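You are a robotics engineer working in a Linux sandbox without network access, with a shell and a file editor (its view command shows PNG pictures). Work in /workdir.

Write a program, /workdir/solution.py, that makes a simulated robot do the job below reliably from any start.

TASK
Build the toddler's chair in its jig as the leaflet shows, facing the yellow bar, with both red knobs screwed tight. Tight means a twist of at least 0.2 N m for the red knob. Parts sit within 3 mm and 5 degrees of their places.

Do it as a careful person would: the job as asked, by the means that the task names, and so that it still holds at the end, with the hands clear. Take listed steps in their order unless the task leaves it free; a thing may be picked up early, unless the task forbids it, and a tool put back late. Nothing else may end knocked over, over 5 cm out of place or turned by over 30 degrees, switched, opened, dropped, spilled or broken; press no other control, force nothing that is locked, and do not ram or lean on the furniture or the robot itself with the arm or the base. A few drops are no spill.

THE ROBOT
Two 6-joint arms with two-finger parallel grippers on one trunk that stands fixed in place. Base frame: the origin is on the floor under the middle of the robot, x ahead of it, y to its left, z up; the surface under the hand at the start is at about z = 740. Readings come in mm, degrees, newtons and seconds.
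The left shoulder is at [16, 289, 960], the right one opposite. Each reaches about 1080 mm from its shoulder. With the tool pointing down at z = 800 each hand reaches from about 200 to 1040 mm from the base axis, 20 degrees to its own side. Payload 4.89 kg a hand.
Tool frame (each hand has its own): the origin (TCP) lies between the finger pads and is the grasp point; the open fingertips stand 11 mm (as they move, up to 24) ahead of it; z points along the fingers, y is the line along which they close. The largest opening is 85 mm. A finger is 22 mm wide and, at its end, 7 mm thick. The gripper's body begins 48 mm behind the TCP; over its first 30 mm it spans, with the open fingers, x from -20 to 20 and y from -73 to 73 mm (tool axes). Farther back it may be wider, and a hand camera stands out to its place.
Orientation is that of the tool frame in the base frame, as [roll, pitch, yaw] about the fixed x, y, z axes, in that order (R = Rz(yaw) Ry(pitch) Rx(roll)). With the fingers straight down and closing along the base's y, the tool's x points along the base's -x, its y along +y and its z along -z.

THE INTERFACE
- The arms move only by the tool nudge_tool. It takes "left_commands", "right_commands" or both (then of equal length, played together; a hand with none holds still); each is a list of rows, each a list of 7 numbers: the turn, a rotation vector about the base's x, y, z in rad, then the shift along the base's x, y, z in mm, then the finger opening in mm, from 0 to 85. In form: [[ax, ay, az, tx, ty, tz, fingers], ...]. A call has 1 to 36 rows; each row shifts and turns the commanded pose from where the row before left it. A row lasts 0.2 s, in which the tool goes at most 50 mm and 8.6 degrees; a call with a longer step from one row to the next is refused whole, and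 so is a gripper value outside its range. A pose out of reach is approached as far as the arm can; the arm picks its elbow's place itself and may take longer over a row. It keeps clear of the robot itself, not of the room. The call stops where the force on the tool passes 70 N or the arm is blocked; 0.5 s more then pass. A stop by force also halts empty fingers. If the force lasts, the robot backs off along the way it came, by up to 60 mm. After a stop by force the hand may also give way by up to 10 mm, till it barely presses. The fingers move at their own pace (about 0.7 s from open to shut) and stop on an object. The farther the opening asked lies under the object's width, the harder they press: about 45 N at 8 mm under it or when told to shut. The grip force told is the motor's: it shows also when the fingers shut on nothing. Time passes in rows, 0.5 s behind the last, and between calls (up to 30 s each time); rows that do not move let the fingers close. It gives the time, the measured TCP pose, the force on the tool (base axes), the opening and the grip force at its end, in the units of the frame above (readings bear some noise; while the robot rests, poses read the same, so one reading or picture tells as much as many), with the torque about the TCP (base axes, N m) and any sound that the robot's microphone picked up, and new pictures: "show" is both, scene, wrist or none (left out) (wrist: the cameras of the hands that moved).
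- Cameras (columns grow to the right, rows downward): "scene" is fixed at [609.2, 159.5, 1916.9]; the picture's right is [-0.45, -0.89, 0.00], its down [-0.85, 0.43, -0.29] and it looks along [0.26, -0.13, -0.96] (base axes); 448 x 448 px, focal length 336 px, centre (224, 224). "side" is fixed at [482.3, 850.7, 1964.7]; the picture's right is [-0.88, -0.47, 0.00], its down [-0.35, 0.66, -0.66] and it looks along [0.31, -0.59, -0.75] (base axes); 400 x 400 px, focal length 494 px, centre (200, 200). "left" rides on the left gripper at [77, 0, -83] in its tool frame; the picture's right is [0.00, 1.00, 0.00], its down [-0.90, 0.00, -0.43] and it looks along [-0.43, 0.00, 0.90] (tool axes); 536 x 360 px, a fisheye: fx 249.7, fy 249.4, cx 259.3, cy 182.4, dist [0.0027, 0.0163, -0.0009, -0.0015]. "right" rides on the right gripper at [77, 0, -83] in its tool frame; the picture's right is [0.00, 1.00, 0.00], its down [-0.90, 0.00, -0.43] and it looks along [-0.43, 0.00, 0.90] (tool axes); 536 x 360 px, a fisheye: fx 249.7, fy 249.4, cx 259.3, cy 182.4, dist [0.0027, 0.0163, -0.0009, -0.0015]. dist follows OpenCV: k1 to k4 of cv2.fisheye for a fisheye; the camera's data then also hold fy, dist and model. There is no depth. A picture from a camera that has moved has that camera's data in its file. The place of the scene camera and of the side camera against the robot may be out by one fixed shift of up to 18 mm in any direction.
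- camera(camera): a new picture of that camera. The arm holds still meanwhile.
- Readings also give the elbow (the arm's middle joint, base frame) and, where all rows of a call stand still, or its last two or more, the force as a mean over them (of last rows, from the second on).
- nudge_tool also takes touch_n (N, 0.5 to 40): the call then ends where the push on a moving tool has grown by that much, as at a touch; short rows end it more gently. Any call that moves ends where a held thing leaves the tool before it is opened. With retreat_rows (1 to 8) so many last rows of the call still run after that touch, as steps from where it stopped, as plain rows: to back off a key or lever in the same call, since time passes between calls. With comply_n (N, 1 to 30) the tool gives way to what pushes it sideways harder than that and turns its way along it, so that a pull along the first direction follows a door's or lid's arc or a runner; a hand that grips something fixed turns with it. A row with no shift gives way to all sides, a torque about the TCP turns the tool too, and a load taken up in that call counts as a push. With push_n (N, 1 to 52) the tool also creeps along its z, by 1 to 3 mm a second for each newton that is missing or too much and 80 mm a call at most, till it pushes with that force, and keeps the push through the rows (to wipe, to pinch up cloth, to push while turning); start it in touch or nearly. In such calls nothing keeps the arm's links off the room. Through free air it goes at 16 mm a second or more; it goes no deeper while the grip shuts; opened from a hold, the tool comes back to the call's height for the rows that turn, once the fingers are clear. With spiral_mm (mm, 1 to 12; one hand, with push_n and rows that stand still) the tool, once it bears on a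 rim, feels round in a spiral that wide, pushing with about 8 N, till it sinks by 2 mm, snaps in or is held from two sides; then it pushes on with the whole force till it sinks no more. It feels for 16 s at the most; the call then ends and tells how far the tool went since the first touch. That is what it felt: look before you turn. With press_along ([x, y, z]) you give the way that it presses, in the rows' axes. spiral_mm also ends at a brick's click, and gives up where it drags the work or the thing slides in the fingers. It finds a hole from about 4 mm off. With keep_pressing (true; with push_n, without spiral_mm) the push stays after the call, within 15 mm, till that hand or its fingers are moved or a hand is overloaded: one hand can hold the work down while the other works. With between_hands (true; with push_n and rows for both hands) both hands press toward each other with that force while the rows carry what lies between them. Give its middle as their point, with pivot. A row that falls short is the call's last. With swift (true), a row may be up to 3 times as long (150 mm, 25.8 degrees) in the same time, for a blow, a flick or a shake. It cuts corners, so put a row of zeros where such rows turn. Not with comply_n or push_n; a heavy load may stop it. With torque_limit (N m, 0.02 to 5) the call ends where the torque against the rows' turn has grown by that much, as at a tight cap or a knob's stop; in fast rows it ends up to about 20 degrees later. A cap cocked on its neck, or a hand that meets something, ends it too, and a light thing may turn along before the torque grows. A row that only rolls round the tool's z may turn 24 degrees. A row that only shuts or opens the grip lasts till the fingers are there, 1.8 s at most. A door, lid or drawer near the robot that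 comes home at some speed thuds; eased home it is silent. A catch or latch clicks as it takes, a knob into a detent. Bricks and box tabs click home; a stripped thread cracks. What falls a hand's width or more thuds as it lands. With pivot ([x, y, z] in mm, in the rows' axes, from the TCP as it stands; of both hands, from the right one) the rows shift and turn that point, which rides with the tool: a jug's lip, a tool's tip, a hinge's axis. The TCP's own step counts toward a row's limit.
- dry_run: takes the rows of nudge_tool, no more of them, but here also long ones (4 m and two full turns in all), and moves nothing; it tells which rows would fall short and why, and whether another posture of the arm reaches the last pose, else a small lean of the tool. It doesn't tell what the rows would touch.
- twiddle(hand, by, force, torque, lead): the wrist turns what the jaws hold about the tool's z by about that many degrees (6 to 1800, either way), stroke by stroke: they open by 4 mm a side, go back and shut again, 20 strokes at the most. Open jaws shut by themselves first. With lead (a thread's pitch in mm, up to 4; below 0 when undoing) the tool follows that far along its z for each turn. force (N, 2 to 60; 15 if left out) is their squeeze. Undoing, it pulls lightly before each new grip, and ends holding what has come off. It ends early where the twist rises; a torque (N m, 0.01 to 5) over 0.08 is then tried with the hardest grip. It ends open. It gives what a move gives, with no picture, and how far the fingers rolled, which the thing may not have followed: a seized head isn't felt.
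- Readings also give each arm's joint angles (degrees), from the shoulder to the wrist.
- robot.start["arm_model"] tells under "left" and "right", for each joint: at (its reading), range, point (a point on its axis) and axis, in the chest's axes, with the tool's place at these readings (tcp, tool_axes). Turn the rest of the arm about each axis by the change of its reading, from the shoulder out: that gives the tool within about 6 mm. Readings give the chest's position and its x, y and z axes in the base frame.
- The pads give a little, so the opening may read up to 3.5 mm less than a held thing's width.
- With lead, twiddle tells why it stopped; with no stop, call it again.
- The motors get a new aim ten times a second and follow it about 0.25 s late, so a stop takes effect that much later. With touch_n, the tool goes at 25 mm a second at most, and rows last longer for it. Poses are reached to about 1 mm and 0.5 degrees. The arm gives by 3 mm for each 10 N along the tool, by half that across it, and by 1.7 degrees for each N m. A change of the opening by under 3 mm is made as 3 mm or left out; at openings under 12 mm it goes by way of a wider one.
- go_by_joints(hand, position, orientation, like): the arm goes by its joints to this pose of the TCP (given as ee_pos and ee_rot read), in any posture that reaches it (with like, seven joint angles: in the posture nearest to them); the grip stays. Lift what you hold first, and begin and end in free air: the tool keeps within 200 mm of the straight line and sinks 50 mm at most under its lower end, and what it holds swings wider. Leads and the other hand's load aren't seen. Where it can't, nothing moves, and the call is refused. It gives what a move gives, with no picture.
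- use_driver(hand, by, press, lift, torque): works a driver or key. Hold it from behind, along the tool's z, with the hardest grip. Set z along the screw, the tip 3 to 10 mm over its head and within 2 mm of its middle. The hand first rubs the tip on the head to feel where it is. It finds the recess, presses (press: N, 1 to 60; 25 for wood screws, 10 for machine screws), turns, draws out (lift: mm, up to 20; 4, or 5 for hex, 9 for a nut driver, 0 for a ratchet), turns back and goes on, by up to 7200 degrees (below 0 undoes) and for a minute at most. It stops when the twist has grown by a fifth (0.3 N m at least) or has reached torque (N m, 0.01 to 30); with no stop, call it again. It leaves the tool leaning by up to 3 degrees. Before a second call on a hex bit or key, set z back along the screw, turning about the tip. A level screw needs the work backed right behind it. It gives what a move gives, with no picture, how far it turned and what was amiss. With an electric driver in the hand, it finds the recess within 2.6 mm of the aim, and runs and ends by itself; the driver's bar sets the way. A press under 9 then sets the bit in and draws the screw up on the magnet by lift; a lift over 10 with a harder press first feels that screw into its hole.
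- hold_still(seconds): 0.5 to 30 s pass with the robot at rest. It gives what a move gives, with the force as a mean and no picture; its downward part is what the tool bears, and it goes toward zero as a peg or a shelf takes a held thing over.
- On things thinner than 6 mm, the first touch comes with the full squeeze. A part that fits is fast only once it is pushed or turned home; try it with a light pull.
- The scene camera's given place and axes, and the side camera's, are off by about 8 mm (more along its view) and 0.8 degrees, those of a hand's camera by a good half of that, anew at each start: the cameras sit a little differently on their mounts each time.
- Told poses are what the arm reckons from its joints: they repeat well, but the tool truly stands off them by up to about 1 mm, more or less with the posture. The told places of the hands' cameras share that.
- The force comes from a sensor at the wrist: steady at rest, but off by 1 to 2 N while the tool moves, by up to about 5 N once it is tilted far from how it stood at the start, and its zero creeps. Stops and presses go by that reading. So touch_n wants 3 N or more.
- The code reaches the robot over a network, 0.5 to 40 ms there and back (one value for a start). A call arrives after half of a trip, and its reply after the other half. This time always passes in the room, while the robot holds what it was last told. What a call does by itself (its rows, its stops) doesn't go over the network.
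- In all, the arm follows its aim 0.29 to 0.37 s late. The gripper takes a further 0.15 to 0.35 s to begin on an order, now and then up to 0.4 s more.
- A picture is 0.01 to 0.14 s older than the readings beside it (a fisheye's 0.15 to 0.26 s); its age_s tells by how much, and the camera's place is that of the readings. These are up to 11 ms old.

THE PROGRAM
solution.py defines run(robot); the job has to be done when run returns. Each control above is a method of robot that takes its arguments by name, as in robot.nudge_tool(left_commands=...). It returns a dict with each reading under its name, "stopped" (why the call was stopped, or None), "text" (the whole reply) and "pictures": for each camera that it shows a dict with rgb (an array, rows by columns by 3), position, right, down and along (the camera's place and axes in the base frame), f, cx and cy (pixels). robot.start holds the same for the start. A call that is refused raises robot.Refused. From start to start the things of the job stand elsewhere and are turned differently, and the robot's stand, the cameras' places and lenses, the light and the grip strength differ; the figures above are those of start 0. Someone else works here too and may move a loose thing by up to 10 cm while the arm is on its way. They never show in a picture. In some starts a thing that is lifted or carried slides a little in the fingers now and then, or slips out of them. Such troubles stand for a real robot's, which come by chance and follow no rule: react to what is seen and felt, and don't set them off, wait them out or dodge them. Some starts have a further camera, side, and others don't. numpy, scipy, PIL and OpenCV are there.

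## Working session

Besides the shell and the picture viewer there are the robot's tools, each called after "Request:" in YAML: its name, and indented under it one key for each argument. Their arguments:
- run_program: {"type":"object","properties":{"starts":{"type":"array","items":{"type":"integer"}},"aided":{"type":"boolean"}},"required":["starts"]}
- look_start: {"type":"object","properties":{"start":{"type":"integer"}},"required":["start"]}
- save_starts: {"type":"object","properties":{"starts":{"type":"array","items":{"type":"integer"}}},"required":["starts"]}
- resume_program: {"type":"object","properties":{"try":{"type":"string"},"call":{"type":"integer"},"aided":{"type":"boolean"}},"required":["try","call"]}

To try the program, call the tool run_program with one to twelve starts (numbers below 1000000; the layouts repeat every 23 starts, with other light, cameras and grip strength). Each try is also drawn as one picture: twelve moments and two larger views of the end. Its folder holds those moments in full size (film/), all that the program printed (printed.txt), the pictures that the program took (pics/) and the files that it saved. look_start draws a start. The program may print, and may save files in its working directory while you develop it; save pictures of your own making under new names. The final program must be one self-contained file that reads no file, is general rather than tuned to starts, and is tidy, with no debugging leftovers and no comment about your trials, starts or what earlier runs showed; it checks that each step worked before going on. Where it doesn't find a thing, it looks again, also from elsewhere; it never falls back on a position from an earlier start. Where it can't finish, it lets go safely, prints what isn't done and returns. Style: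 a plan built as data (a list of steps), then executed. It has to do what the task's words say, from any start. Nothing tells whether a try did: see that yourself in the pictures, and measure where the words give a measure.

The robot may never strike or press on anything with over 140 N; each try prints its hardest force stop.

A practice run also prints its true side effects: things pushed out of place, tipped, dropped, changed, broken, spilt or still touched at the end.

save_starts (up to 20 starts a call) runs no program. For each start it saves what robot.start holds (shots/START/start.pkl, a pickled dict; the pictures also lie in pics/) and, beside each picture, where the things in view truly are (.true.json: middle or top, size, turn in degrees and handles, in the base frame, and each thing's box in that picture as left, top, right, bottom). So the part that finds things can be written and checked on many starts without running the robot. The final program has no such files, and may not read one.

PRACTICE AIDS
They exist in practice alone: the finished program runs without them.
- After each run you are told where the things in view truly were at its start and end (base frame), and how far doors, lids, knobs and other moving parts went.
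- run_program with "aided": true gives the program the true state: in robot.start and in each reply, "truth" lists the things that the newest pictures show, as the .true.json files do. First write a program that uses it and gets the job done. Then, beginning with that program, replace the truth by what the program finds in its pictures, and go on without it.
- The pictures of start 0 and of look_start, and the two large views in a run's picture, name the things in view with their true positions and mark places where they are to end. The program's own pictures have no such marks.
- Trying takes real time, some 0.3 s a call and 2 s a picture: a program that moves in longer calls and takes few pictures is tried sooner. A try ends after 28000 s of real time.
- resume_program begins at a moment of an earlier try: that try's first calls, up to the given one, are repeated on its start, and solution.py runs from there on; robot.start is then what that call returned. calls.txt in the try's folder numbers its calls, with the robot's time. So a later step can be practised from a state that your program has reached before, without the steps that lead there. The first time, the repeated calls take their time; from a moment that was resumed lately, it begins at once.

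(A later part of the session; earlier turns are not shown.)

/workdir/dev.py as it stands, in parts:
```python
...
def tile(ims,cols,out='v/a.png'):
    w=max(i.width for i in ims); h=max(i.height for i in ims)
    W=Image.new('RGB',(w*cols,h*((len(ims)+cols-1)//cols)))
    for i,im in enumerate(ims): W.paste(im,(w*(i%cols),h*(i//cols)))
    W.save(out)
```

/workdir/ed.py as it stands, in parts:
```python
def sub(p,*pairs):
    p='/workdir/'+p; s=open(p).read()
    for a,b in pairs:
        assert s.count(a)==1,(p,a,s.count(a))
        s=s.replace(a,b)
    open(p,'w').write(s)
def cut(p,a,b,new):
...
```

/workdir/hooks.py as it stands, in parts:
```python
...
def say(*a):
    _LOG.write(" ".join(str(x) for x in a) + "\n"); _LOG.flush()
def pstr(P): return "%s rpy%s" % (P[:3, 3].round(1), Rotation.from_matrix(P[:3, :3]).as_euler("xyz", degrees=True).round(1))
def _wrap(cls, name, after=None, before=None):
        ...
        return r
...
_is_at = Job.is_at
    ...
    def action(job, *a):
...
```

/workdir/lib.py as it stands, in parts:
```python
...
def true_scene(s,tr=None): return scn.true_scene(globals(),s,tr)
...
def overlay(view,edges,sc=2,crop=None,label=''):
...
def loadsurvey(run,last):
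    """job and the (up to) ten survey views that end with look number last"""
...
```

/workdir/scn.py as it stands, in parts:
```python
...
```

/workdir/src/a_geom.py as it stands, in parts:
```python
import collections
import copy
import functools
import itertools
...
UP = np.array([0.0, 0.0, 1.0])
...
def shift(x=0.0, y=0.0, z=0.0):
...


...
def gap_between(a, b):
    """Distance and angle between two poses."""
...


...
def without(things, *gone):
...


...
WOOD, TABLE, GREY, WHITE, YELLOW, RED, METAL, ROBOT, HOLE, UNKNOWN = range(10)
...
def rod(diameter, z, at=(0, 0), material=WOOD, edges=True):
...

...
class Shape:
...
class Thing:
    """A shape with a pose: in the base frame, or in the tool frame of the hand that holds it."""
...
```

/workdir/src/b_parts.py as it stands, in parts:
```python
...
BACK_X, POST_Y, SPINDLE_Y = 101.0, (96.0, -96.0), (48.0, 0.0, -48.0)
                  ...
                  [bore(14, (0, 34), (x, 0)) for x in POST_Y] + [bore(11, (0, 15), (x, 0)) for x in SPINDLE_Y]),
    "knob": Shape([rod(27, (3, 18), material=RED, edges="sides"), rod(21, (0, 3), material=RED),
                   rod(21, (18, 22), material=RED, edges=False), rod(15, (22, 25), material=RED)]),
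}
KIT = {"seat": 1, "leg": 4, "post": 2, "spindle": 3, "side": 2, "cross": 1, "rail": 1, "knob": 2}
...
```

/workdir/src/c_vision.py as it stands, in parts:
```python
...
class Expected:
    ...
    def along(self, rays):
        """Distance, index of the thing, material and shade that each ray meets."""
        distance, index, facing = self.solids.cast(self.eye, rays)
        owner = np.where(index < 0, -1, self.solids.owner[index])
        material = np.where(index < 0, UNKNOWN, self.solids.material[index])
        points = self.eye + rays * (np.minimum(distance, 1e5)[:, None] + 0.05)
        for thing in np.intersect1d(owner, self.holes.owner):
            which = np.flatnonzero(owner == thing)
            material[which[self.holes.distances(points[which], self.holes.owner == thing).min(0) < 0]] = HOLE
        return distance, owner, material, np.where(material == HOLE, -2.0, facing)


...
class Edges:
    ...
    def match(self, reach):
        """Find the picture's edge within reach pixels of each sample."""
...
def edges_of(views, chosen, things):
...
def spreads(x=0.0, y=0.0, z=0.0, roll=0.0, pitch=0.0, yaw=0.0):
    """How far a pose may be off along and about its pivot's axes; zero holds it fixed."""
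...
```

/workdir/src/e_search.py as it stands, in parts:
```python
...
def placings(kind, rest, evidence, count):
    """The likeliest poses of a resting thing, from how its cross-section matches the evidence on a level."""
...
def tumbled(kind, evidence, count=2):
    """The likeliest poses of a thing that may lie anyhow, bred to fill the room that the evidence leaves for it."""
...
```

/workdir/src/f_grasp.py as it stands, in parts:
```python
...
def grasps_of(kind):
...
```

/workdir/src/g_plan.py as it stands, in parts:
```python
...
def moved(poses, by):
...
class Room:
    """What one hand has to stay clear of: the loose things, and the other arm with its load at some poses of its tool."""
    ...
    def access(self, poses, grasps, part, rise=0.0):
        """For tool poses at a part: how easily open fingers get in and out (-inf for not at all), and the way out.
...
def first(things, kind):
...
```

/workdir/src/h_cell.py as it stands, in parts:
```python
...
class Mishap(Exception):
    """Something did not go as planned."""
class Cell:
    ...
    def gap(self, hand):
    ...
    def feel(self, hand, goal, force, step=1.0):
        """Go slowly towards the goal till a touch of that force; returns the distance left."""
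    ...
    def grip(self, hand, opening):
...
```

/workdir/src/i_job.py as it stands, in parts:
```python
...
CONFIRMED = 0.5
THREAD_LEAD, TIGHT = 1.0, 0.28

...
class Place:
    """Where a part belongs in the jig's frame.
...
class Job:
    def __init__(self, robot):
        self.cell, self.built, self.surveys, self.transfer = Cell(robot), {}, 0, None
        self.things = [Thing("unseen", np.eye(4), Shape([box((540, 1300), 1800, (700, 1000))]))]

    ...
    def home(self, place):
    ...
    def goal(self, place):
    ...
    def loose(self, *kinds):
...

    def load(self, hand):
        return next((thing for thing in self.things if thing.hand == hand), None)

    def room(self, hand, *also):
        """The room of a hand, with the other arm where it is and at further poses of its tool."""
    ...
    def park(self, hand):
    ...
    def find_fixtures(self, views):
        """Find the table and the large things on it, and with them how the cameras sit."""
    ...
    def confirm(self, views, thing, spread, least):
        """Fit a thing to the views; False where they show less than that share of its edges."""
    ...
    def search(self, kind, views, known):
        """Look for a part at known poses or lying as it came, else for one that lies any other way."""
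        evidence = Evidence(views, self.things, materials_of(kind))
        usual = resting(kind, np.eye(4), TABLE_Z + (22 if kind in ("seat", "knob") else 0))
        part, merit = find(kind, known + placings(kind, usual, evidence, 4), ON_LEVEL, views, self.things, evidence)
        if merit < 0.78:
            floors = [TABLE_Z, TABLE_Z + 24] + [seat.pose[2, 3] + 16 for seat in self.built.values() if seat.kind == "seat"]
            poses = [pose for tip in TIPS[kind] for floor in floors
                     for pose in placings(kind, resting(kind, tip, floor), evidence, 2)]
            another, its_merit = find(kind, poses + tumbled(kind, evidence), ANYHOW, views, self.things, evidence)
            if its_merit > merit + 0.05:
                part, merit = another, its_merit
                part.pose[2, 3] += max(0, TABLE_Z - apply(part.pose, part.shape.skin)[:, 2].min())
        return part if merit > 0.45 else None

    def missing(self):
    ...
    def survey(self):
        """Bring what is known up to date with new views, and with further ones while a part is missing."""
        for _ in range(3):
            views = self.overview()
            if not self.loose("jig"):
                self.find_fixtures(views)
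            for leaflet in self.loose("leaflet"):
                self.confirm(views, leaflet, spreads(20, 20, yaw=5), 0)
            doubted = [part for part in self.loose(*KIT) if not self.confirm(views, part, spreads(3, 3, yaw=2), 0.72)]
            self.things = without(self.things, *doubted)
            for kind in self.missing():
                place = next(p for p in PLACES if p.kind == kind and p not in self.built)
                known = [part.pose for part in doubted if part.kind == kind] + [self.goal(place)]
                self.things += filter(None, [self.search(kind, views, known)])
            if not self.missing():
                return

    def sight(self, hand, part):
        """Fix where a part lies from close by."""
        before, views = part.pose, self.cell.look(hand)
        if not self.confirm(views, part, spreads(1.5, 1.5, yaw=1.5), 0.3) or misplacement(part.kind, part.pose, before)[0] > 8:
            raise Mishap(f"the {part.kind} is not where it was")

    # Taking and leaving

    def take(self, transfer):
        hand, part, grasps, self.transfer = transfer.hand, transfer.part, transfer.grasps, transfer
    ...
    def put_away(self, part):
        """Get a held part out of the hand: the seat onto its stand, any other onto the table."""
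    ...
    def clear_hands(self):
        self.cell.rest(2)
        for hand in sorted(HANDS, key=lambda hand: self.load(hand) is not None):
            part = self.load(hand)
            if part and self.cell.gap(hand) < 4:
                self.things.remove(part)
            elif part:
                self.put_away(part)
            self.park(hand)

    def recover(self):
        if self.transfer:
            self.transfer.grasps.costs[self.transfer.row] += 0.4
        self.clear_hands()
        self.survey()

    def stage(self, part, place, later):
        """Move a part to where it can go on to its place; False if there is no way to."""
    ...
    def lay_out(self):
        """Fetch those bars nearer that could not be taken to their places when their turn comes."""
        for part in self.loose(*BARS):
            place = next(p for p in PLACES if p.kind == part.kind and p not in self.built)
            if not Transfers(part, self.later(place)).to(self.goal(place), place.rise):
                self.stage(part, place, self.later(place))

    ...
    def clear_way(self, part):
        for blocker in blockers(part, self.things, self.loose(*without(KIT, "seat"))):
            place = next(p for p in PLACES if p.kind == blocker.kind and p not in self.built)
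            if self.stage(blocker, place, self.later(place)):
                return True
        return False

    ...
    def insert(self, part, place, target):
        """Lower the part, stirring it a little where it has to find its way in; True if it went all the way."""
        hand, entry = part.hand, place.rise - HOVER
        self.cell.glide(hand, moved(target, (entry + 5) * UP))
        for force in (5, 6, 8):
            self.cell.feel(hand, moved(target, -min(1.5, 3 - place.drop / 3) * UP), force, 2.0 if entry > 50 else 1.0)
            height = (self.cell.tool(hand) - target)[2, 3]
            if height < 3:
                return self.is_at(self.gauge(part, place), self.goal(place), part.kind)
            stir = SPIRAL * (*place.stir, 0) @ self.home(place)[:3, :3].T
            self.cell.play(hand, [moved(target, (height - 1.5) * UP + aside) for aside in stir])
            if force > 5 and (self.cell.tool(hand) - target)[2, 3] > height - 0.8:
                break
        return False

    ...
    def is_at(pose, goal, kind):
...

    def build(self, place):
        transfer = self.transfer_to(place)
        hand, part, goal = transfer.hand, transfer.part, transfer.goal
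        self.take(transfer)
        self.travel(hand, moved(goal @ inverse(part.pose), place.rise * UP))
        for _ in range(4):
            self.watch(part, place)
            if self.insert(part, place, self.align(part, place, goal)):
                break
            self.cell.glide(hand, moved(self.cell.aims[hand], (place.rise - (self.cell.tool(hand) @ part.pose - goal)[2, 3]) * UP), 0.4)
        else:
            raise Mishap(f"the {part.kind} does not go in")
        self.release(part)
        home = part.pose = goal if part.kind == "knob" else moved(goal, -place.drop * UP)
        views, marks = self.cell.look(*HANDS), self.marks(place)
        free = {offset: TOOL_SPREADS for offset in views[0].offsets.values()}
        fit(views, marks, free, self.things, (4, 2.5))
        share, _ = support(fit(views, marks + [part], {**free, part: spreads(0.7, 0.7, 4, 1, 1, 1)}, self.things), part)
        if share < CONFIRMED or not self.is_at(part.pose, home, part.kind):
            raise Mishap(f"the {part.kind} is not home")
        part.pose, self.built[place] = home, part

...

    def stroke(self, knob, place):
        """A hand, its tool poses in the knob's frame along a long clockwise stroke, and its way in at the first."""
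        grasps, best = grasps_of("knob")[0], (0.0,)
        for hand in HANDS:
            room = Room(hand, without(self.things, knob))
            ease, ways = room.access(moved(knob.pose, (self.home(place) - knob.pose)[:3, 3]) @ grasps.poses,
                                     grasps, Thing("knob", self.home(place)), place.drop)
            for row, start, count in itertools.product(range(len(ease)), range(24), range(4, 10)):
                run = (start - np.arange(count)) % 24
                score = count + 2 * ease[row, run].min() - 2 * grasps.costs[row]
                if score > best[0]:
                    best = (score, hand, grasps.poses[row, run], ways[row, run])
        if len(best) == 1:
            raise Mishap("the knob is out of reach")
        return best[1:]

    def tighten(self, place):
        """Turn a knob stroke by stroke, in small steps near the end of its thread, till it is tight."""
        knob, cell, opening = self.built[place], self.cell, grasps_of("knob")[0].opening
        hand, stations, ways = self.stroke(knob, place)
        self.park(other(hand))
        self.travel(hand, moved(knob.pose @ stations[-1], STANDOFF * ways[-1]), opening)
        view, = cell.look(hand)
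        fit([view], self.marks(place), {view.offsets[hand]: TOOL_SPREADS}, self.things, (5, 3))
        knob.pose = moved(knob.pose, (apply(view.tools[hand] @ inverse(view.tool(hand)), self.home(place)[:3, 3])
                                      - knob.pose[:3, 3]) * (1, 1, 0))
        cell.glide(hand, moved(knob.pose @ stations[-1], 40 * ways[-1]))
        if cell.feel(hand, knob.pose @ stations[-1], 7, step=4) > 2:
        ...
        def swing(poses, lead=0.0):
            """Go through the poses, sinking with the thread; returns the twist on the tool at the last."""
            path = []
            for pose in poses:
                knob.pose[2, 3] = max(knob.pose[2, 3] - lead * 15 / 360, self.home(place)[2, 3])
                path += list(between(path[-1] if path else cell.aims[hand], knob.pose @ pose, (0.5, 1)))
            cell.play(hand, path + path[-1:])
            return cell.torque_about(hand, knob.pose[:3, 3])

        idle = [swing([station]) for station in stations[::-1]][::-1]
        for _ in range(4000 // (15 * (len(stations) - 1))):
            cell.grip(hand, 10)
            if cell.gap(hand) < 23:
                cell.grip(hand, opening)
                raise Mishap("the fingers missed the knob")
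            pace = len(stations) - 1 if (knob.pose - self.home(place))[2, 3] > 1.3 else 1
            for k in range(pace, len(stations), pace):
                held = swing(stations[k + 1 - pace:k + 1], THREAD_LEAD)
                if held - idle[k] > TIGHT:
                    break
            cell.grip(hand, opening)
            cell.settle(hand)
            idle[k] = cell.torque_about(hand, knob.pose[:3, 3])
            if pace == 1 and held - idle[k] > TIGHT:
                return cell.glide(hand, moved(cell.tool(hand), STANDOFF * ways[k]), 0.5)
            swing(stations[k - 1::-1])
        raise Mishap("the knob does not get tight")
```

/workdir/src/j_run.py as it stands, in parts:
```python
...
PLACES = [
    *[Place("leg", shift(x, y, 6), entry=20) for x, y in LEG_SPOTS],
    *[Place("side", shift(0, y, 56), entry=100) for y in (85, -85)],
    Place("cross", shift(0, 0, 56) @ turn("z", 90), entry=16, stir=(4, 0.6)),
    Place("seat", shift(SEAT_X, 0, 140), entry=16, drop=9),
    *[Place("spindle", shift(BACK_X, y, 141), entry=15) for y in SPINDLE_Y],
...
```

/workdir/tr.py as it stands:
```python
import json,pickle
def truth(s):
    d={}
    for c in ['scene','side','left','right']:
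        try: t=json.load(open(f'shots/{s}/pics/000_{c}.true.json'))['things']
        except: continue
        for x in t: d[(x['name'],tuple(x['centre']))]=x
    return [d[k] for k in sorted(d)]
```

```bash
cd /workdir && cat src/j_run.py hooks.py lib.py build.py lg.sh; cat t/f6.py t/f7.py t/k1.py
```

```text
# ---------------------------------------------------------------------------
# The plan
# ---------------------------------------------------------------------------

PLACES = [
    *[Place("leg", shift(x, y, 6), entry=20) for x, y in LEG_SPOTS],
    *[Place("side", shift(0, y, 56), entry=100) for y in (85, -85)],
    Place("cross", shift(0, 0, 56) @ turn("z", 90), entry=16, stir=(4, 0.6)),
    Place("seat", shift(SEAT_X, 0, 140), entry=16, drop=9),
    *[Place("spindle", shift(BACK_X, y, 141), entry=15) for y in SPINDLE_Y],
    *[Place("post", shift(BACK_X, y, 141), entry=15) for y in POST_Y],
    Place("rail", shift(BACK_X, 0, 306) @ turn("z", 90), entry=46),
    *[Place("knob", shift(BACK_X, y, 340), entry=12, drop=6) for y in POST_Y],
]

Step = collections.namedtuple("Step", "name action arguments", defaults=[()])
PLAN = [
    Step("look over the table", Job.survey),
    Step("lay out the bars", Job.lay_out),
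    *[Step(f"fit a {place.kind}", Job.build, (place,)) for place in PLACES],
    *[Step("tighten a knob", Job.tighten, (place,)) for place in PLACES if place.kind == "knob"],
    Step("clear the hands", Job.clear_hands),
]


def run(robot):
    job = Job(robot)
    for index, step in enumerate(PLAN):
        for attempt in range(6):
            try:
                if attempt:
                    job.recover()
                step.action(job, *step.arguments)
                break
            except Mishap as mishap:
                print(f"{step.name}: {mishap}")
        else:
            print("Not done:", ", ".join(step.name for step in PLAN[index:]))
            return
    print("The chair is built.")


# ---- development hooks ----
import pickle, time, traceback
_LOG = open("log.txt", "w"); _N = [0]; _T0 = time.time()
np.set_printoptions(suppress=True, linewidth=200, precision=2)
def say(*a):
    _LOG.write(" ".join(str(x) for x in a) + "\n"); _LOG.flush()
def pstr(P): return "%s rpy%s" % (P[:3, 3].round(1), Rotation.from_matrix(P[:3, :3]).as_euler("xyz", degrees=True).round(1))
def _wrap(cls, name, after=None, before=None):
    f = getattr(cls, name)
    def g(self, *a, **k):
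        if before: before(self, *a, **k)
        r = f(self, *a, **k)
        if after: after(self, r, *a, **k)
        return r
    setattr(cls, name, g)
def _play(self, r, hand, poses, **k):
    L = self.reply; _N[0] += -(-len(poses) // 36)
    say("    #%d %.0fs" % (_N[0], L["time"]), hand[0], len(poses), k or "", pstr(self.tool(hand)), "dev", (self.tool(hand) - poses[-1])[:3, 3].round(1), np.degrees(rotation_between(poses[-1], self.tool(hand))).round(2), "F", L[hand + "_contact_force"], "T", L[hand + "_ft_torque"], "g", L[hand + "_finger_gap"], (r or "")[:90], L.get("heard", ""))
_wrap(Cell, "play", _play)
_JOB = []
def _look(self, views, *hands):
    _N[0] += len(hands); job = _JOB[0]
    state = dict(things=[(t.kind, t.pose.copy(), t.hand, None if t.kind in SHAPES else [(s.pose, s.half, s.material) for s in t.shape.solids]) for t in job.things],
                 built={PLACES.index(p): job.things.index(t) for p, t in job.built.items()},
                 cams={h: (c.pose, c.table_colour) for h, c in self.cameras.items()},
                 reply={k: v for k, v in self.reply.items() if k not in ("pictures", "text")},
                 pictures={v.hand: v.picture for v in views})
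    pickle.dump(state, open("look%04d.pkl" % _N[0], "wb"))
    say("    look%04d" % _N[0], hands)
_wrap(Cell, "look", _look)
_wrap(Job, "__init__", lambda self, r, robot: _JOB.append(self))
_support = support
_LAST = []
def support(edges, thing):
    r = _support(edges, thing); _LAST[:] = (_LAST + ["%.2f/%d" % r])[-2:]; return r
_wrap(Job, "gauge", lambda self, r, part, place: say("  gauge", part.kind, _LAST, "vs home", pstr(inverse(self.home(place)) @ r), "hold", pstr(part.pose), "offs", [o.pose[:3, 3].round(1) for o in self.cell.last_views["left"].offsets.values()]))
_wrap(Job, "confirm", lambda self, r, views, thing, sp: say("  confirm", thing.kind, r, _LAST[-1], pstr(thing.pose)))
_wrap(Job, "search", lambda self, r, kind, views: say("  search", kind, r and pstr(r.pose)))
_wrap(Job, "take", None, lambda self, t: say("  take", t.part.kind, t.hand, "rough" * t.grasps.rough, "score %.1f" % t.score, pstr(t.part.pose), "way", t.way, "goal", pstr(t.goal)))
_wrap(Job, "insert", lambda self, r, *a: say("  insert", r))
_is_at = Job.is_at
def _at(pose, goal, kind):
    r = _is_at(pose, goal, kind); say("  is_at", r, _LAST[-1], pstr(inverse(goal) @ pose)); return r
Job.is_at = staticmethod(_at)
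_wrap(Job, "recover", None, lambda self: say("RECOVER"))
_wrap(Job, "watch", lambda self, r, *a: say("  watching"))
def _step(step):
    def action(job, *a):
        say("STEP", step.name, "call", _N[0], "real %.0f cpu %.0f" % (time.time() - _T0, time.process_time()), "cams", [pstr(c.pose) for c in job.cell.cameras.values()])
        try: return step.action(job, *a)
        except Mishap as m: say("MISHAP", m); raise
    return Step(step.name, action, step.arguments)
PLAN[:] = [_step(s) for s in PLAN]
import glob,pickle,time
for _f in sorted(glob.glob('/workdir/src/[a-y]_*.py')): exec(compile(open(_f).read(),_f,'exec'))
from PIL import Image, ImageDraw
from dev import tile
import scn
def true_scene(s,tr=None): return scn.true_scene(globals(),s,tr)
def mkview(pic,cam,state,cams,offsets=None):
    tools={h:frame(state[h+'_ee_pos'],Rotation.from_euler('xyz',state[h+'_ee_rot'],degrees=True).as_matrix()) for h in HANDS}
    robot=[Thing('robot',np.eye(4),gripper_shape(round(max(0,state[h+'_finger_gap']))),h) for h in HANDS]+[Thing('robot',np.eye(4),Postures(h,tools[h]).shape()) for h in HANDS]
    return View(pic,cam,cams[cam],tools,offsets or {h:Offset() for h in HANDS},robot)
def loadview(path,cams):
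    r=pickle.load(open(path,'rb')); cam=list(r['pictures'])[0]
    return mkview(r['pictures'][cam],cam,r['state'],cams)
def survey(s,run='017'):
    cams={h:Camera() for h in HANDS}
    views=[mkview(*list(r['pictures'].items())[0][::-1],r['state'],cams) for r in pickle.load(open(f'runs/{run}_start{s}/survey.pkl','rb'))]
    return cams,views
def T(kind,x,y,z,yaw=0): return Thing(kind,shift(x,y,z)@turn('z',yaw))
def pstr(P): return '%s rpy%s'%(P[:3,3].round(2),Rotation.from_matrix(P[:3,:3]).as_euler('xyz',degrees=True).round(2))
def overlay(view,edges,sc=2,crop=None,label=''):
    im=Image.fromarray(np.asarray(view.picture['rgb'])); im=im.resize((int(im.width*sc),int(im.height*sc)),Image.BICUBIC); d=ImageDraw.Draw(im)
    for e in edges:
        if e.view is not view or not len(e.local): continue
        px=(view.project(e.points())+0.5)*sc; m=e.misses()
        for p,mi,w in zip(px,m,e.weight):
            c=(0,0,255) if w<0.05 else (0,255,0) if abs(mi)<0.6 else (255,140,0) if abs(mi)<1.3 else (255,0,0)
            d.rectangle([p[0]-1,p[1]-1,p[0],p[1]],fill=c)
    if crop: im=im.crop([c*sc for c in crop])
    im=im.rotate(180)
    ImageDraw.Draw(im).text((4,4),label,fill=(255,0,255))
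    return im
np.set_printoptions(suppress=True,linewidth=170,precision=2)
class _Rob:
    class Refused(Exception): pass
def loadjob(path):
    st=pickle.load(open(path,'rb')); r=_Rob(); r.start=st['reply']; job=Job(r)
    job.things=[Thing(k,p,None if sol is None else Shape([Solid(a,b,c,False,False) for a,b,c in sol]),h) for k,p,h,sol in st['things']]
    job.built={PLACES[i]:job.things[j] for i,j in st['built'].items()}
    for h,(p,c) in st['cams'].items(): job.cell.cameras[h].pose=p; job.cell.cameras[h].table_colour=c
    r.camera=lambda camera:{'pictures':st['pictures']}
    views=job.cell.look(*st['pictures'])
    return job,views
def loadsurvey(run,last):
    """job and the (up to) ten survey views that end with look number last"""
    fs=sorted(f for f in glob.glob(f'runs/{run}/look*.pkl') if int(f[-8:-4])<=last)[-10:]
    job,_=loadjob(fs[-1]); views=[]
    for f in fs:
        st=pickle.load(open(f,'rb')); job.cell.reply=st['reply']; job.cell.robot.camera=lambda camera:{'pictures':st['pictures']}
        views+=job.cell.look(*st['pictures'])
    return job,views
def crop_about(view,thing,r=90):
    c=view.project(apply(view.pose_of(thing),thing.shape.body.middle)); c=np.clip(c,(r,r),(536-r,360-r)); return [int(c[0]-r),int(c[1]-r),int(c[0]+r),int(c[1]+r)]
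def show(views,thing,things,cols=5):
    E=edges_of(views,[thing],things if thing in things else things+[thing])
    for e in E: e.match(2.5)
    tile([overlay(v,E,1.7,crop_about(v,thing)) for v in views],cols)
import glob,sys
parts=[open(f).read() for f in sorted(glob.glob('/workdir/src/[a-y]_*.py'))]
parts+=[open(f).read() for f in sys.argv[1:]]
open('/workdir/solution.py','w').write(''.join(parts))
#!/bin/bash
# lg.sh run_dir pattern before after
grep -n -m${5:-1} -B$3 -A$4 -- "$2" runs/$1/log.txt | sed -E "s/cams.*//; s/offs.*//; s/ +/ /g; s/\[ /[/g; s/ \]/]/g; s/^[0-9]+[-:] ?//; s/\{'touch_n': ([0-9.]+)\}/t\1/; s/; the comm.*//" | cut -c1-${W:-165}
from lib import *
import sys
for s in map(int,sys.argv[1:]):
    cams,views=survey(s) if s in (0,2) else (None,None)
    if views is None:
        job,views=loadsurvey(f'020_start{s}',22)
    else:
        job,_=loadjob('runs/020_start1/look0003.pkl'); job.cell.cameras=cams
    job.overview=lambda:views
    truth=true_scene(s); t=time.time(); out=[]
    _f=find
    def find(*a):
        r=_f(*a); out.append('%s %.2f'%(a[0],r[1])); return r
    job.survey(); find=_f
    tb=first(job.things,'table').shape.skin
    print(s,'%.0fs'%(time.time()-t),tb.min(0)[:2],tb.max(0)[1],' '.join(out))
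    o=[]
    for x in job.things[1:]:
        c=[k for k in truth if k.kind==x.kind]
        if not c or x.kind in PEGS: continue
        y=min(c,key=lambda k:np.linalg.norm((k.pose-x.pose)[:3,3])); o.append('%s %.1f/%.1f'%(x.kind,np.linalg.norm((x.pose-y.pose)[:3,3]),(heading(x.pose)-heading(y.pose)+90)%180-90))
    print('    ',' '.join(o),job.missing(),flush=True)
from lib import *
import sys
for s in map(int,sys.argv[1:]):
    job,views=loadsurvey(f'020_start{s}',22)
    j2,_=loadjob(sorted(glob.glob(f'runs/020_start{s}/look*.pkl'))[10]); job.things=j2.things
    for h in HANDS: job.cell.cameras[h].pose=j2.cell.cameras[h].pose
    out=[]
    for p in job.loose('knob','side','cross','rail','post','spindle','leg'):
        rest=without(job.things,p); ev=Evidence(views,rest,materials_of(p.kind))
        th,m=find(p.kind,[p.pose],ON_LEVEL,views,rest,ev); g,a=ev.gain(th)
        out.append('%s %.2f(%.2f)'%(p.kind[:2],m,g/(a+100)))
        if p.kind=='knob':
            for tip in (turn('x',180),turn('x',90),turn('y',90)):
                P=about(apply(p.pose,(0,0,12.5)),tip)@p.pose
                t2,m=find(p.kind,[P],ANYHOW,views,rest,ev); out.append('<%.2f l%d>'%(m,lean(t2.pose)) if t2 else '<>')
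            show(views,th,rest)
    print(s,' '.join(out),flush=True)
from lib import *
import sys
ims=[]
def crop(view,thing,r=40):
    c=view.project(apply(view.pose_of(thing),thing.shape.body.middle)); return [int(c[0]-r),int(c[1]-r),int(c[0]+r),int(c[1]+r)]
for f in sys.argv[1:]:
    job,views=loadjob(f)
    for v in views:
        k=min([x for x in job.things if x.kind=='knob'],key=lambda x:np.linalg.norm(v.project(v.pose_of(x)[:3,3])-(259,190)))
        E=edges_of([v],[k],job.things)
        for e in E: e.match(5)
        ims.append(overlay(v,E,4,crop(v,k),f[-8:-4]))
tile(ims,3)
```

```bash
cd /workdir && cat ed.py py && python - <<'E'
from ed import *
sub('src/c_vision.py',("        return distance, owner, material, np.where(material == HOLE, -2.0, facing)","        return distance, owner, material, np.select([material == HOLE, material == RED], [-2.0, 0.0], facing)"))
sub('src/b_parts.py',('''    "knob": Shape([rod(27, (3, 18), material=RED, edges="sides"), rod(21, (0, 3), material=RED),
                   rod(21, (18, 22), material=RED, edges=False), rod(15, (22, 25), material=RED)]),''','''    "knob": Shape([rod(19, (0, 3), material=RED), rod(27, (3, 18), material=RED),
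                   rod(21, (18, 21.5), material=RED), rod(15, (21.5, 25), material=RED)]),'''))
sub('t/f7.py',("job.cell.cameras[h].pose=j2.cell.cameras[h].pose","job.cell.cameras[h].pose=j2.cell.cameras[h].pose; job.cell.cameras[h].table_colour=j2.cell.cameras[h].table_colour"),("'knob','side','cross','rail','post','spindle','leg'","'knob','side','cross','rail'"))
E
./py t/f7.py 1 3 6 10 12 14 16 22
```

```text
def sub(p,*pairs):
    p='/workdir/'+p; s=open(p).read()
    for a,b in pairs:
        assert s.count(a)==1,(p,a,s.count(a))
        s=s.replace(a,b)
    open(p,'w').write(s)
def cut(p,a,b,new):
    p='/workdir/'+p; s=open(p).read(); i=s.index(a); j=s.index(b,i) if b else len(s); open(p,'w').write(s[:i]+new+s[j:])
#!/bin/bash
PYTHONPATH=$PYTHONPATH:/workdir OMP_NUM_THREADS=1 OPENBLAS_NUM_THREADS=1 exec python "$@"
1 si 0.94(0.90) si 0.93(0.91) cr 0.89(0.98) ra 0.97(0.98) kn 0.74(0.35) <0.74 l177> <0.74 l87> <0.70 l93> kn 0.82(0.58) <0.83 l175> <0.86 l82> <0.79 l97>
3 si 0.93(0.91) si 0.93(0.89) cr 0.96(0.97) ra 0.98(0.97) kn 0.85(0.64) <0.85 l179> <0.83 l86> <0.81 l87> kn 0.85(0.65) <0.86 l176> <0.80 l83> <0.74 l87>
6 si 0.94(0.93) si 0.89(0.91) cr 0.90(0.94) ra 0.97(0.95) kn 0.81(0.52) <0.84 l177> <0.78 l87> <0.76 l90> kn 0.82(0.61) <0.84 l176> <0.83 l82> <0.75 l89>
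10 si 0.94(0.91) si 0.87(0.87) cr 0.95(0.97) ra 0.98(0.97) kn 0.80(0.51) <0.83 l172> <0.82 l82> <0.75 l85> kn 0.83(0.59) <0.81 l173> <0.80 l83> <0.81 l96>
12 si 0.95(0.93) si 0.94(0.89) cr 0.91(0.93) ra 0.97(0.95) kn 0.89(0.72) <0.84 l176> <0.85 l82> <0.79 l85> kn 0.79(0.54) <0.76 l171> <0.74 l89> <0.77 l91>
14 si 0.94(0.93) si 0.93(0.91) cr 0.89(0.96) ra 0.98(0.98) kn 0.81(0.53) <0.84 l168> <0.79 l80> <0.70 l89> kn 0.75(0.42) <0.71 l174> <0.68 l85> <0.68 l93>
16 si 0.88(0.68) si 0.84(0.58) cr 0.87(0.69) ra 0.93(0.82) kn 0.85(0.62) <0.84 l178> <0.82 l81> <0.76 l90> kn 0.82(0.52) <0.78 l177> <0.78 l86> <0.77 l88>
22 si 0.94(0.90) si 0.93(0.90) cr 0.82(0.96) ra 0.97(0.96) kn 0.84(0.60) <0.84 l175> <0.80 l83> <0.77 l85> kn 0.83(0.55) <0.84 l174> <0.79 l83> <0.77 l85>
```

```bash
cd /workdir && python - <<'E'
from ed import *
sub('src/i_job.py',
('THREAD_LEAD, TIGHT = 1.0, 0.28','THREAD_LEAD, THREAD_LENGTH, TIGHT = 1.0, 6.0, 0.28'),
("self.cell, self.built, self.surveys, self.transfer = Cell(robot), {}, 0, None","self.cell, self.built, self.tight, self.surveys, self.transfer = Cell(robot), {}, set(), 0, None"),
('''        part, merit = find(kind, known + placings(kind, usual, evidence, 4), ON_LEVEL, views, self.things, evidence)
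        if merit < 0.78:
''','''        part, merit = find(kind, placings(kind, usual, evidence, 4), ON_LEVEL, views, self.things, evidence)
        if merit < 0.62 or self.surveys > 1:
'''),
("another, its_merit = find(kind, poses + tumbled(kind, evidence), ANYHOW,","another, its_merit = find(kind, known + poses + tumbled(kind, evidence), ANYHOW,"),
('''"""Look for a part at known poses or lying as it came, else for one that lies any other way."""''','''"""Look for a part that lies as it came; in doubt or after a mishap also at known poses and any other way."""'''),
("            if its_merit > merit + 0.05:","            if its_merit > merit + 0.03:"),
('''            doubted = [part for part in self.loose(*KIT) if not self.confirm(views, part, spreads(3, 3, yaw=2), 0.72)]
            self.things = without(self.things, *doubted)
            for kind in self.missing():
                place = next(p for p in PLACES if p.kind == kind and p not in self.built)
                known = [part.pose for part in doubted if part.kind == kind] + [self.goal(place)]
                self.things += filter(None, [self.search(kind, views, known)])
            if not self.missing():
                return
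''','''            doubted = [part for part in self.loose(*KIT) if not self.confirm(views, part, spreads(3, 3, yaw=2), 0.72)]
            doubted += [self.built.pop(place) for place, part in list(self.built.items())
                        if not self.confirm(views, part, spreads(), 0.3)]
            self.things = without(self.things, *doubted)
            for kind in self.missing():
                known = [part.pose for part in doubted if part.kind == kind] + [self.home(self.next_place(kind))]
                self.things += filter(None, [self.search(kind, views, known)])
            for place, part in itertools.product(PLACES, self.loose(*KIT)):
                if place not in self.built and part.kind == place.kind and self.is_at(part.pose, self.home(place), part.kind):
                    part.pose, self.built[place] = self.home(place), part
            if not self.missing():
                return

    def check(self):
        self.survey()
        if self.undone():
            raise Mishap("the chair has come apart")
'''),
('''    def load(self, hand):''','''    def next_place(self, kind):
        return next(place for place in PLACES if place.kind == kind and place not in self.built)

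    def undone(self):
        return ([f"fitting a {place.kind}" for place in without(PLACES, *self.built)]
                + ["tightening a knob" for place in without(PLACES, *self.tight) if place.kind == "knob"])

    def load(self, hand):'''),
("            place = next(p for p in PLACES if p.kind == part.kind and p not in self.built)\n","            place = self.next_place(part.kind)\n"),
("            place = next(p for p in PLACES if p.kind == blocker.kind and p not in self.built)\n","            place = self.next_place(blocker.kind)\n"),
('''                self.put_away(part)
            self.park(hand)

    def recover(self):
        if self.transfer:
            self.transfer.grasps.costs[self.transfer.row] += 0.4
        self.clear_hands()
        self.survey()
''','''                self.put_away(part)
            elif self.cell.openings[hand] < self.cell.gap(hand) - 3:
                self.cell.grip(hand, min(85.0, self.cell.gap(hand) + 12))
            self.park(hand)

    def blame(self):
        """Make the last grasp less likely to be chosen again."""
        if self.transfer:
            self.transfer.grasps.costs[self.transfer.row] += 0.4
'''),
('''            self.cell.feel(hand, moved(target, -min(1.5, 3 - place.drop / 3) * UP), force,''','''            self.cell.feel(hand, moved(target, (0 if place.drop else -1.5) * UP), force,'''),
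('''    def build(self, place):
        transfer =''','''    def build(self, place):
        if place in self.built:
            return
        transfer ='''),
('''        home = part.pose = goal if part.kind == "knob" else moved(goal, -place.drop * UP)''','''        home = part.pose = moved(goal, -place.drop * UP)'''),
('''    def stroke(self, knob, place):
        """A hand, its tool poses in the knob's frame along a long clockwise stroke, and its way in at the first."""''','''    def stroke(self, knob, seated):
        """A hand, its tool poses in the knob's frame along a long clockwise stroke, and its ways in at these."""'''),
('''            ease, ways = room.access(moved(knob.pose, (self.home(place) - knob.pose)[:3, 3]) @ grasps.poses,
                                     grasps, Thing("knob", self.home(place)), place.drop)''','''            ease, ways = room.access(moved(knob.pose, (seated - knob.pose)[:3, 3]) @ grasps.poses,
                                     grasps, Thing("knob", seated), THREAD_LENGTH)'''),
('''        knob, cell, opening = self.built[place], self.cell, grasps_of("knob")[0].opening
        hand, stations, ways = self.stroke(knob, place)''','''        if place in self.tight:
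            return
        knob, cell, opening = self.built[place], self.cell, grasps_of("knob")[0].opening
        seated = moved(self.home(place), -THREAD_LENGTH * UP)
        hand, stations, ways = self.stroke(knob, seated)'''),
("lead * 15 / 360, self.home(place)[2, 3])","lead * 15 / 360, seated[2, 3])"),
("if (knob.pose - self.home(place))[2, 3] > 1.3 else 1","if (knob.pose - seated)[2, 3] > 1.3 else 1"),
('''            if pace == 1 and held - idle[k] > TIGHT:
                return''','''            if pace == 1 and held - idle[k] > TIGHT:
                self.tight.add(place)
                return'''),
)
cut('src/j_run.py','''    *[Place("knob"''',None,'''    *[Place("knob", shift(BACK_X, y, 340 + THREAD_LENGTH), entry=6) for y in POST_Y],
]

Step = collections.namedtuple("Step", "name action arguments", defaults=[()])
PLAN = [
    Step("clear the hands", Job.clear_hands),
    Step("look over the table", Job.survey),
    Step("lay out the bars", Job.lay_out),
    *[Step(f"fit a {place.kind}", Job.build, (place,)) for place in PLACES],
    *[Step("tighten a knob", Job.tighten, (place,)) for place in PLACES if place.kind == "knob"],
    Step("check the chair", Job.check),
]
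ATTEMPTS = 6


def run(robot):
    """Work through the plan; after a mishap go through it anew, passing over what is done."""
    job, mishaps = Job(robot), collections.Counter()
    while max(mishaps.values(), default=0) < ATTEMPTS:
        try:
            for step in PLAN:
                step.action(job, *step.arguments)
            print("The chair is built.")
            return
        except Mishap as mishap:
            print(f"{step.name}: {mishap}")
            mishaps[step] += 1
            job.blame()
    with contextlib.suppress(Mishap):
        job.clear_hands()
    print("Not done:", ", ".join(job.undone()) or "checking the chair")
''')
sub('src/a_geom.py',("import collections\n","import collections\nimport contextlib\n"))
sub('hooks.py',
('lambda self, r, views, thing, sp: say("  confirm"','lambda self, r, views, thing, sp, least: say("  confirm"'),
('lambda self, r, kind, views: say("  search", kind, r and pstr(r.pose)))','''lambda self, r, kind, views, known: say("  search", kind, r and pstr(r.pose)))
_find = find
def find(kind, poses, *a):
    r = _find(kind, poses, *a); say("  find", kind, len(poses), "%.2f" % r[1], r[0] and pstr(r[0].pose)); return r
_wrap(Cell, "rest", lambda self, r, s: _N.__setitem__(0, _N[0] + 1))
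_route = Room.route
def route(self, start, goal, opening, load=None, persist=True):
    t = time.process_time(); r = _route(self, start, goal, opening, load, persist); t = time.process_time() - t
    if t > 3 or (r is None and persist): say("  route %.0fs" % t, r and len(r), pstr(start), pstr(goal))
    return r
Room.route = route'''),
('_wrap(Job, "recover", None, lambda self: say("RECOVER"))\n',''),
('''    r = _is_at(pose, goal, kind); say(''','''    r = _is_at(pose, goal, kind)
    if gap_between(pose, goal)[0] < 30: say('''),
('''        say("STEP", step.name,''','''        if not (a and a[0] in (job.tight if "tighten" in step.name else job.built)): say("STEP", step.name,'''),
('''except Mishap as m: say("MISHAP", m); raise''','''except Mishap as m: say("MISHAP", m); raise
        except Exception: say("CRASH", traceback.format_exc()); raise'''),
)
E
./py t/f6.py 0 1 2 3 6 10 12 14 16 22
```

```text
0 24s [ 571. -630.] 648.0 
     seat 2.1/-0.1 jig 1.3/-0.1 leaflet 1.6/-0.0 rack 0.5/0.0 stand 2.1/-0.1 side 1.5/0.4 side 0.6/-0.1 cross 1.8/-0.4 rail 1.6/-0.1 knob 0.3/90.0 knob 0.9/89.0 []
1 21s [ 568. -645.] 651.0 
     seat 0.8/-0.0 jig 1.2/0.0 leaflet 40.0/3.8 rack 1.3/0.1 stand 0.8/-0.0 side 1.7/-0.0 side 1.0/0.0 cross 0.6/-0.3 rail 0.7/0.2 knob 1.5/-90.0 knob 1.6/68.0 []
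2 21s [ 574. -558.] 771.0 
     seat 0.4/-0.1 jig 1.2/-0.1 leaflet 54.6/0.8 rack 1.6/0.0 stand 0.4/-0.1 side 1.6/-0.5 side 1.3/-0.0 cross 0.4/0.1 rail 0.2/-0.5 knob 2.0/-86.0 knob 1.6/89.0 []
3 21s [ 568. -597.] 708.0 
     seat 0.7/-0.0 jig 1.2/-0.0 leaflet 27.2/-1.9 rack 1.3/0.1 stand 0.7/-0.0 side 1.1/-0.2 side 1.8/-0.3 cross 1.3/0.1 rail 0.6/0.5 knob 1.4/89.7 knob 1.8/-90.0 []
6 23s [ 574. -501.] 777.0 
     seat 1.1/0.0 jig 1.3/-0.0 leaflet 35.7/2.1 rack 1.0/0.1 stand 1.1/0.0 side 1.4/0.3 side 1.3/0.1 cross 1.6/-0.2 rail 1.1/-0.0 knob 1.0/88.0 knob 0.7/73.4 []
10 23s [ 571. -642.] 672.0 
     seat 0.2/-0.0 jig 0.8/-0.0 leaflet 25.0/-0.9 rack 1.2/0.1 stand 0.2/-0.0 side 1.2/-0.6 side 0.8/0.4 cross 0.8/-0.4 rail 0.5/-0.5 knob 1.6/86.0 knob 1.7/86.0 []
12 21s [ 580. -594.] 714.0 
     seat 1.0/0.0 jig 0.6/0.0 leaflet 20.4/-4.0 rack 0.1/0.1 stand 1.0/0.0 side 0.4/-0.3 side 0.3/-0.4 cross 1.4/-0.1 rail 0.9/-0.4 knob 0.4/84.6 knob 0.6/88.0 []
14 25s [ 571. -696.] 600.0 
     seat 0.6/-0.1 jig 0.6/-0.1 leaflet 63.5/3.8 rack 0.7/0.0 stand 0.6/-0.1 side 0.4/-0.1 side 1.6/-0.1 cross 0.3/0.2 rail 1.2/-0.0 knob 1.4/77.0 knob 1.7/-89.0 []
16 23s [ 577. -600.] 693.0 
     seat 0.9/-0.1 jig 1.0/-0.0 leaflet 10.1/1.3 rack 0.8/0.1 stand 0.9/-0.1 side 0.9/0.0 side 1.3/-0.2 cross 1.5/-0.1 rail 0.1/0.2 knob 0.8/-89.4 knob 1.1/-82.8 []
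22 23s [ 577. -504.] 777.0 
     seat 1.0/0.0 jig 1.1/0.0 leaflet 63.2/1.6 rack 0.5/0.1 stand 1.0/0.0 side 0.8/0.1 side 1.0/0.3 cross 1.5/-0.6 rail 1.5/-0.4 knob 0.2/87.9 knob 0.8/86.0 []
```

```bash
cd /workdir && grep -n -i leaflet scn.py; cat > t/l1.py <<'E'
from lib import *
import sys
s=int(sys.argv[1])
job,views=loadsurvey(f'020_start{s}',22)
job.find_fixtures(views)
l=first(job.things,'leaflet'); job.confirm(views,l,spreads(20,20,yaw=5),0)
print(pstr(l.pose),pstr(first(true_scene(s),'leaflet').pose))
E=edges_of(views,[l],job.things)
for e in E: e.match(2.5)
tile([overlay(v,E,0.9) for v in views[:9]],3)
E
./py t/l1.py 14; python - <<'E'
import json,glob
for s in (0,14,22):
    f=glob.glob(f'/workdir/shots/{s}/pics/*scene*.true.json')[0]
    d=json.load(open(f))
    for t in (d if isinstance(d,list) else d['things']):
        if 'leaf' in t['name'] or 'rack' in t['name'] or 'stand' in t['name']: print(s,t)
E
```

```text
13:    out+=[Thing('jig',shift(800,jy,740)),Thing('rack',shift(880,jy-298,740)),Thing('stand',shift(790,jy+290,740)),Thing('table',shift(),G['Shape']([G['box']((568,1268),(-620,700),(700,740),G['TABLE'],False)])),Thing('leaflet',shift(1085.6,jy+385,740))]
[1025.13  354.41  740.  ] rpy[0.   0.   3.81] [1085.6  335.   740. ] rpy[0. 0. 0.]
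```

View /workdir/v/a.png

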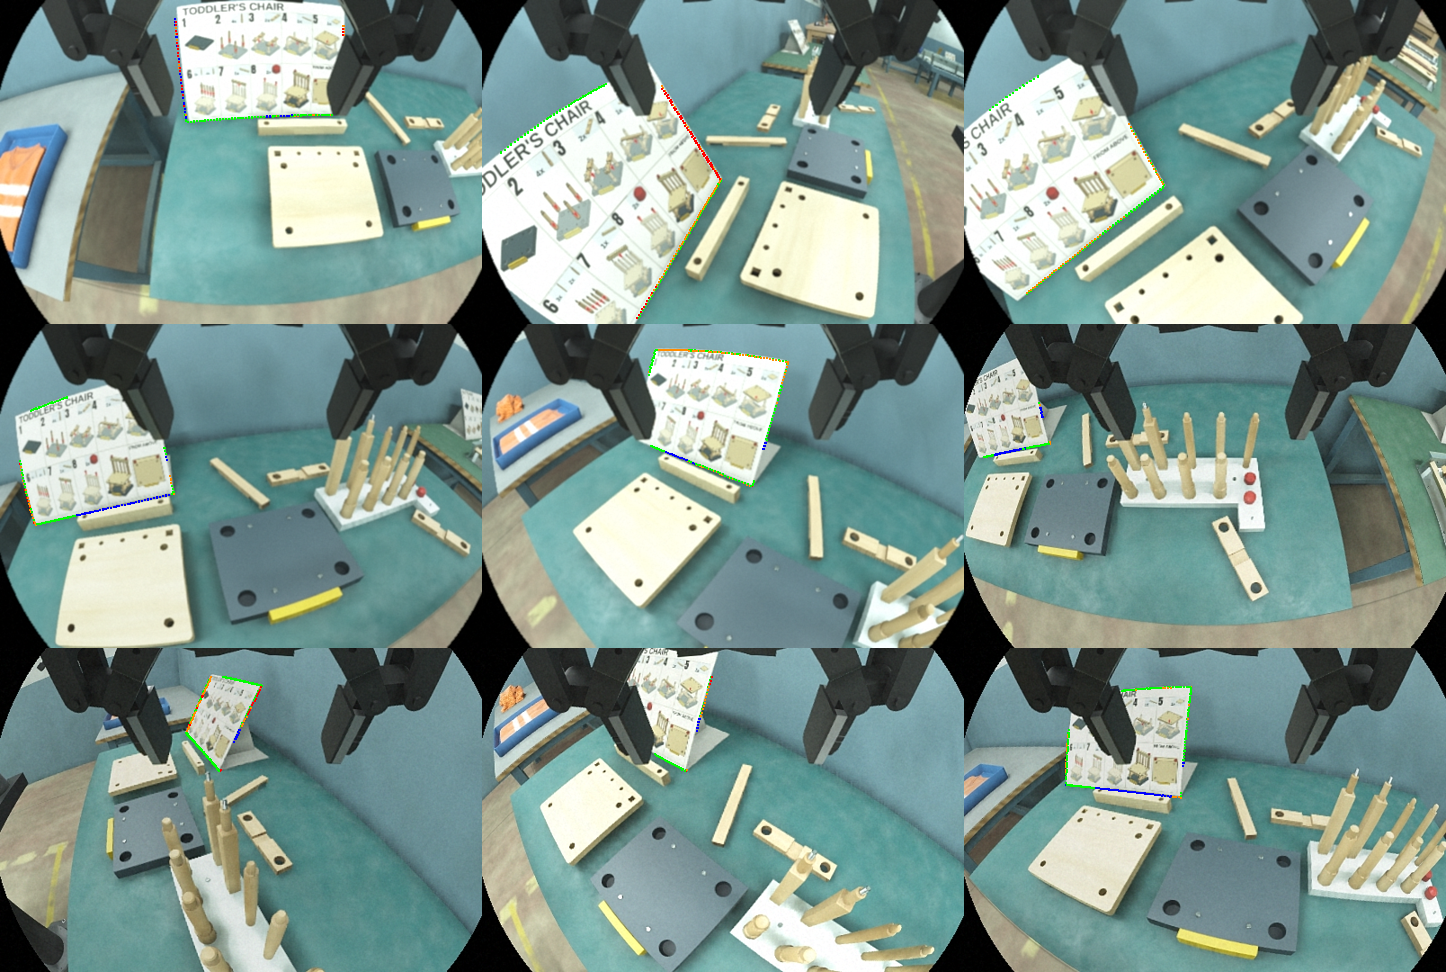

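```bash
cd /workdir && python build.py hooks.py && python -c "import solution" && rm -f log.txt && rm -rf src_021 && cp -r src src_021 && df -h . | tail -1 && du -sh runs
```

```text
/dev/vda        252G  3.2G   78G   4% /
1.6G	runs
```

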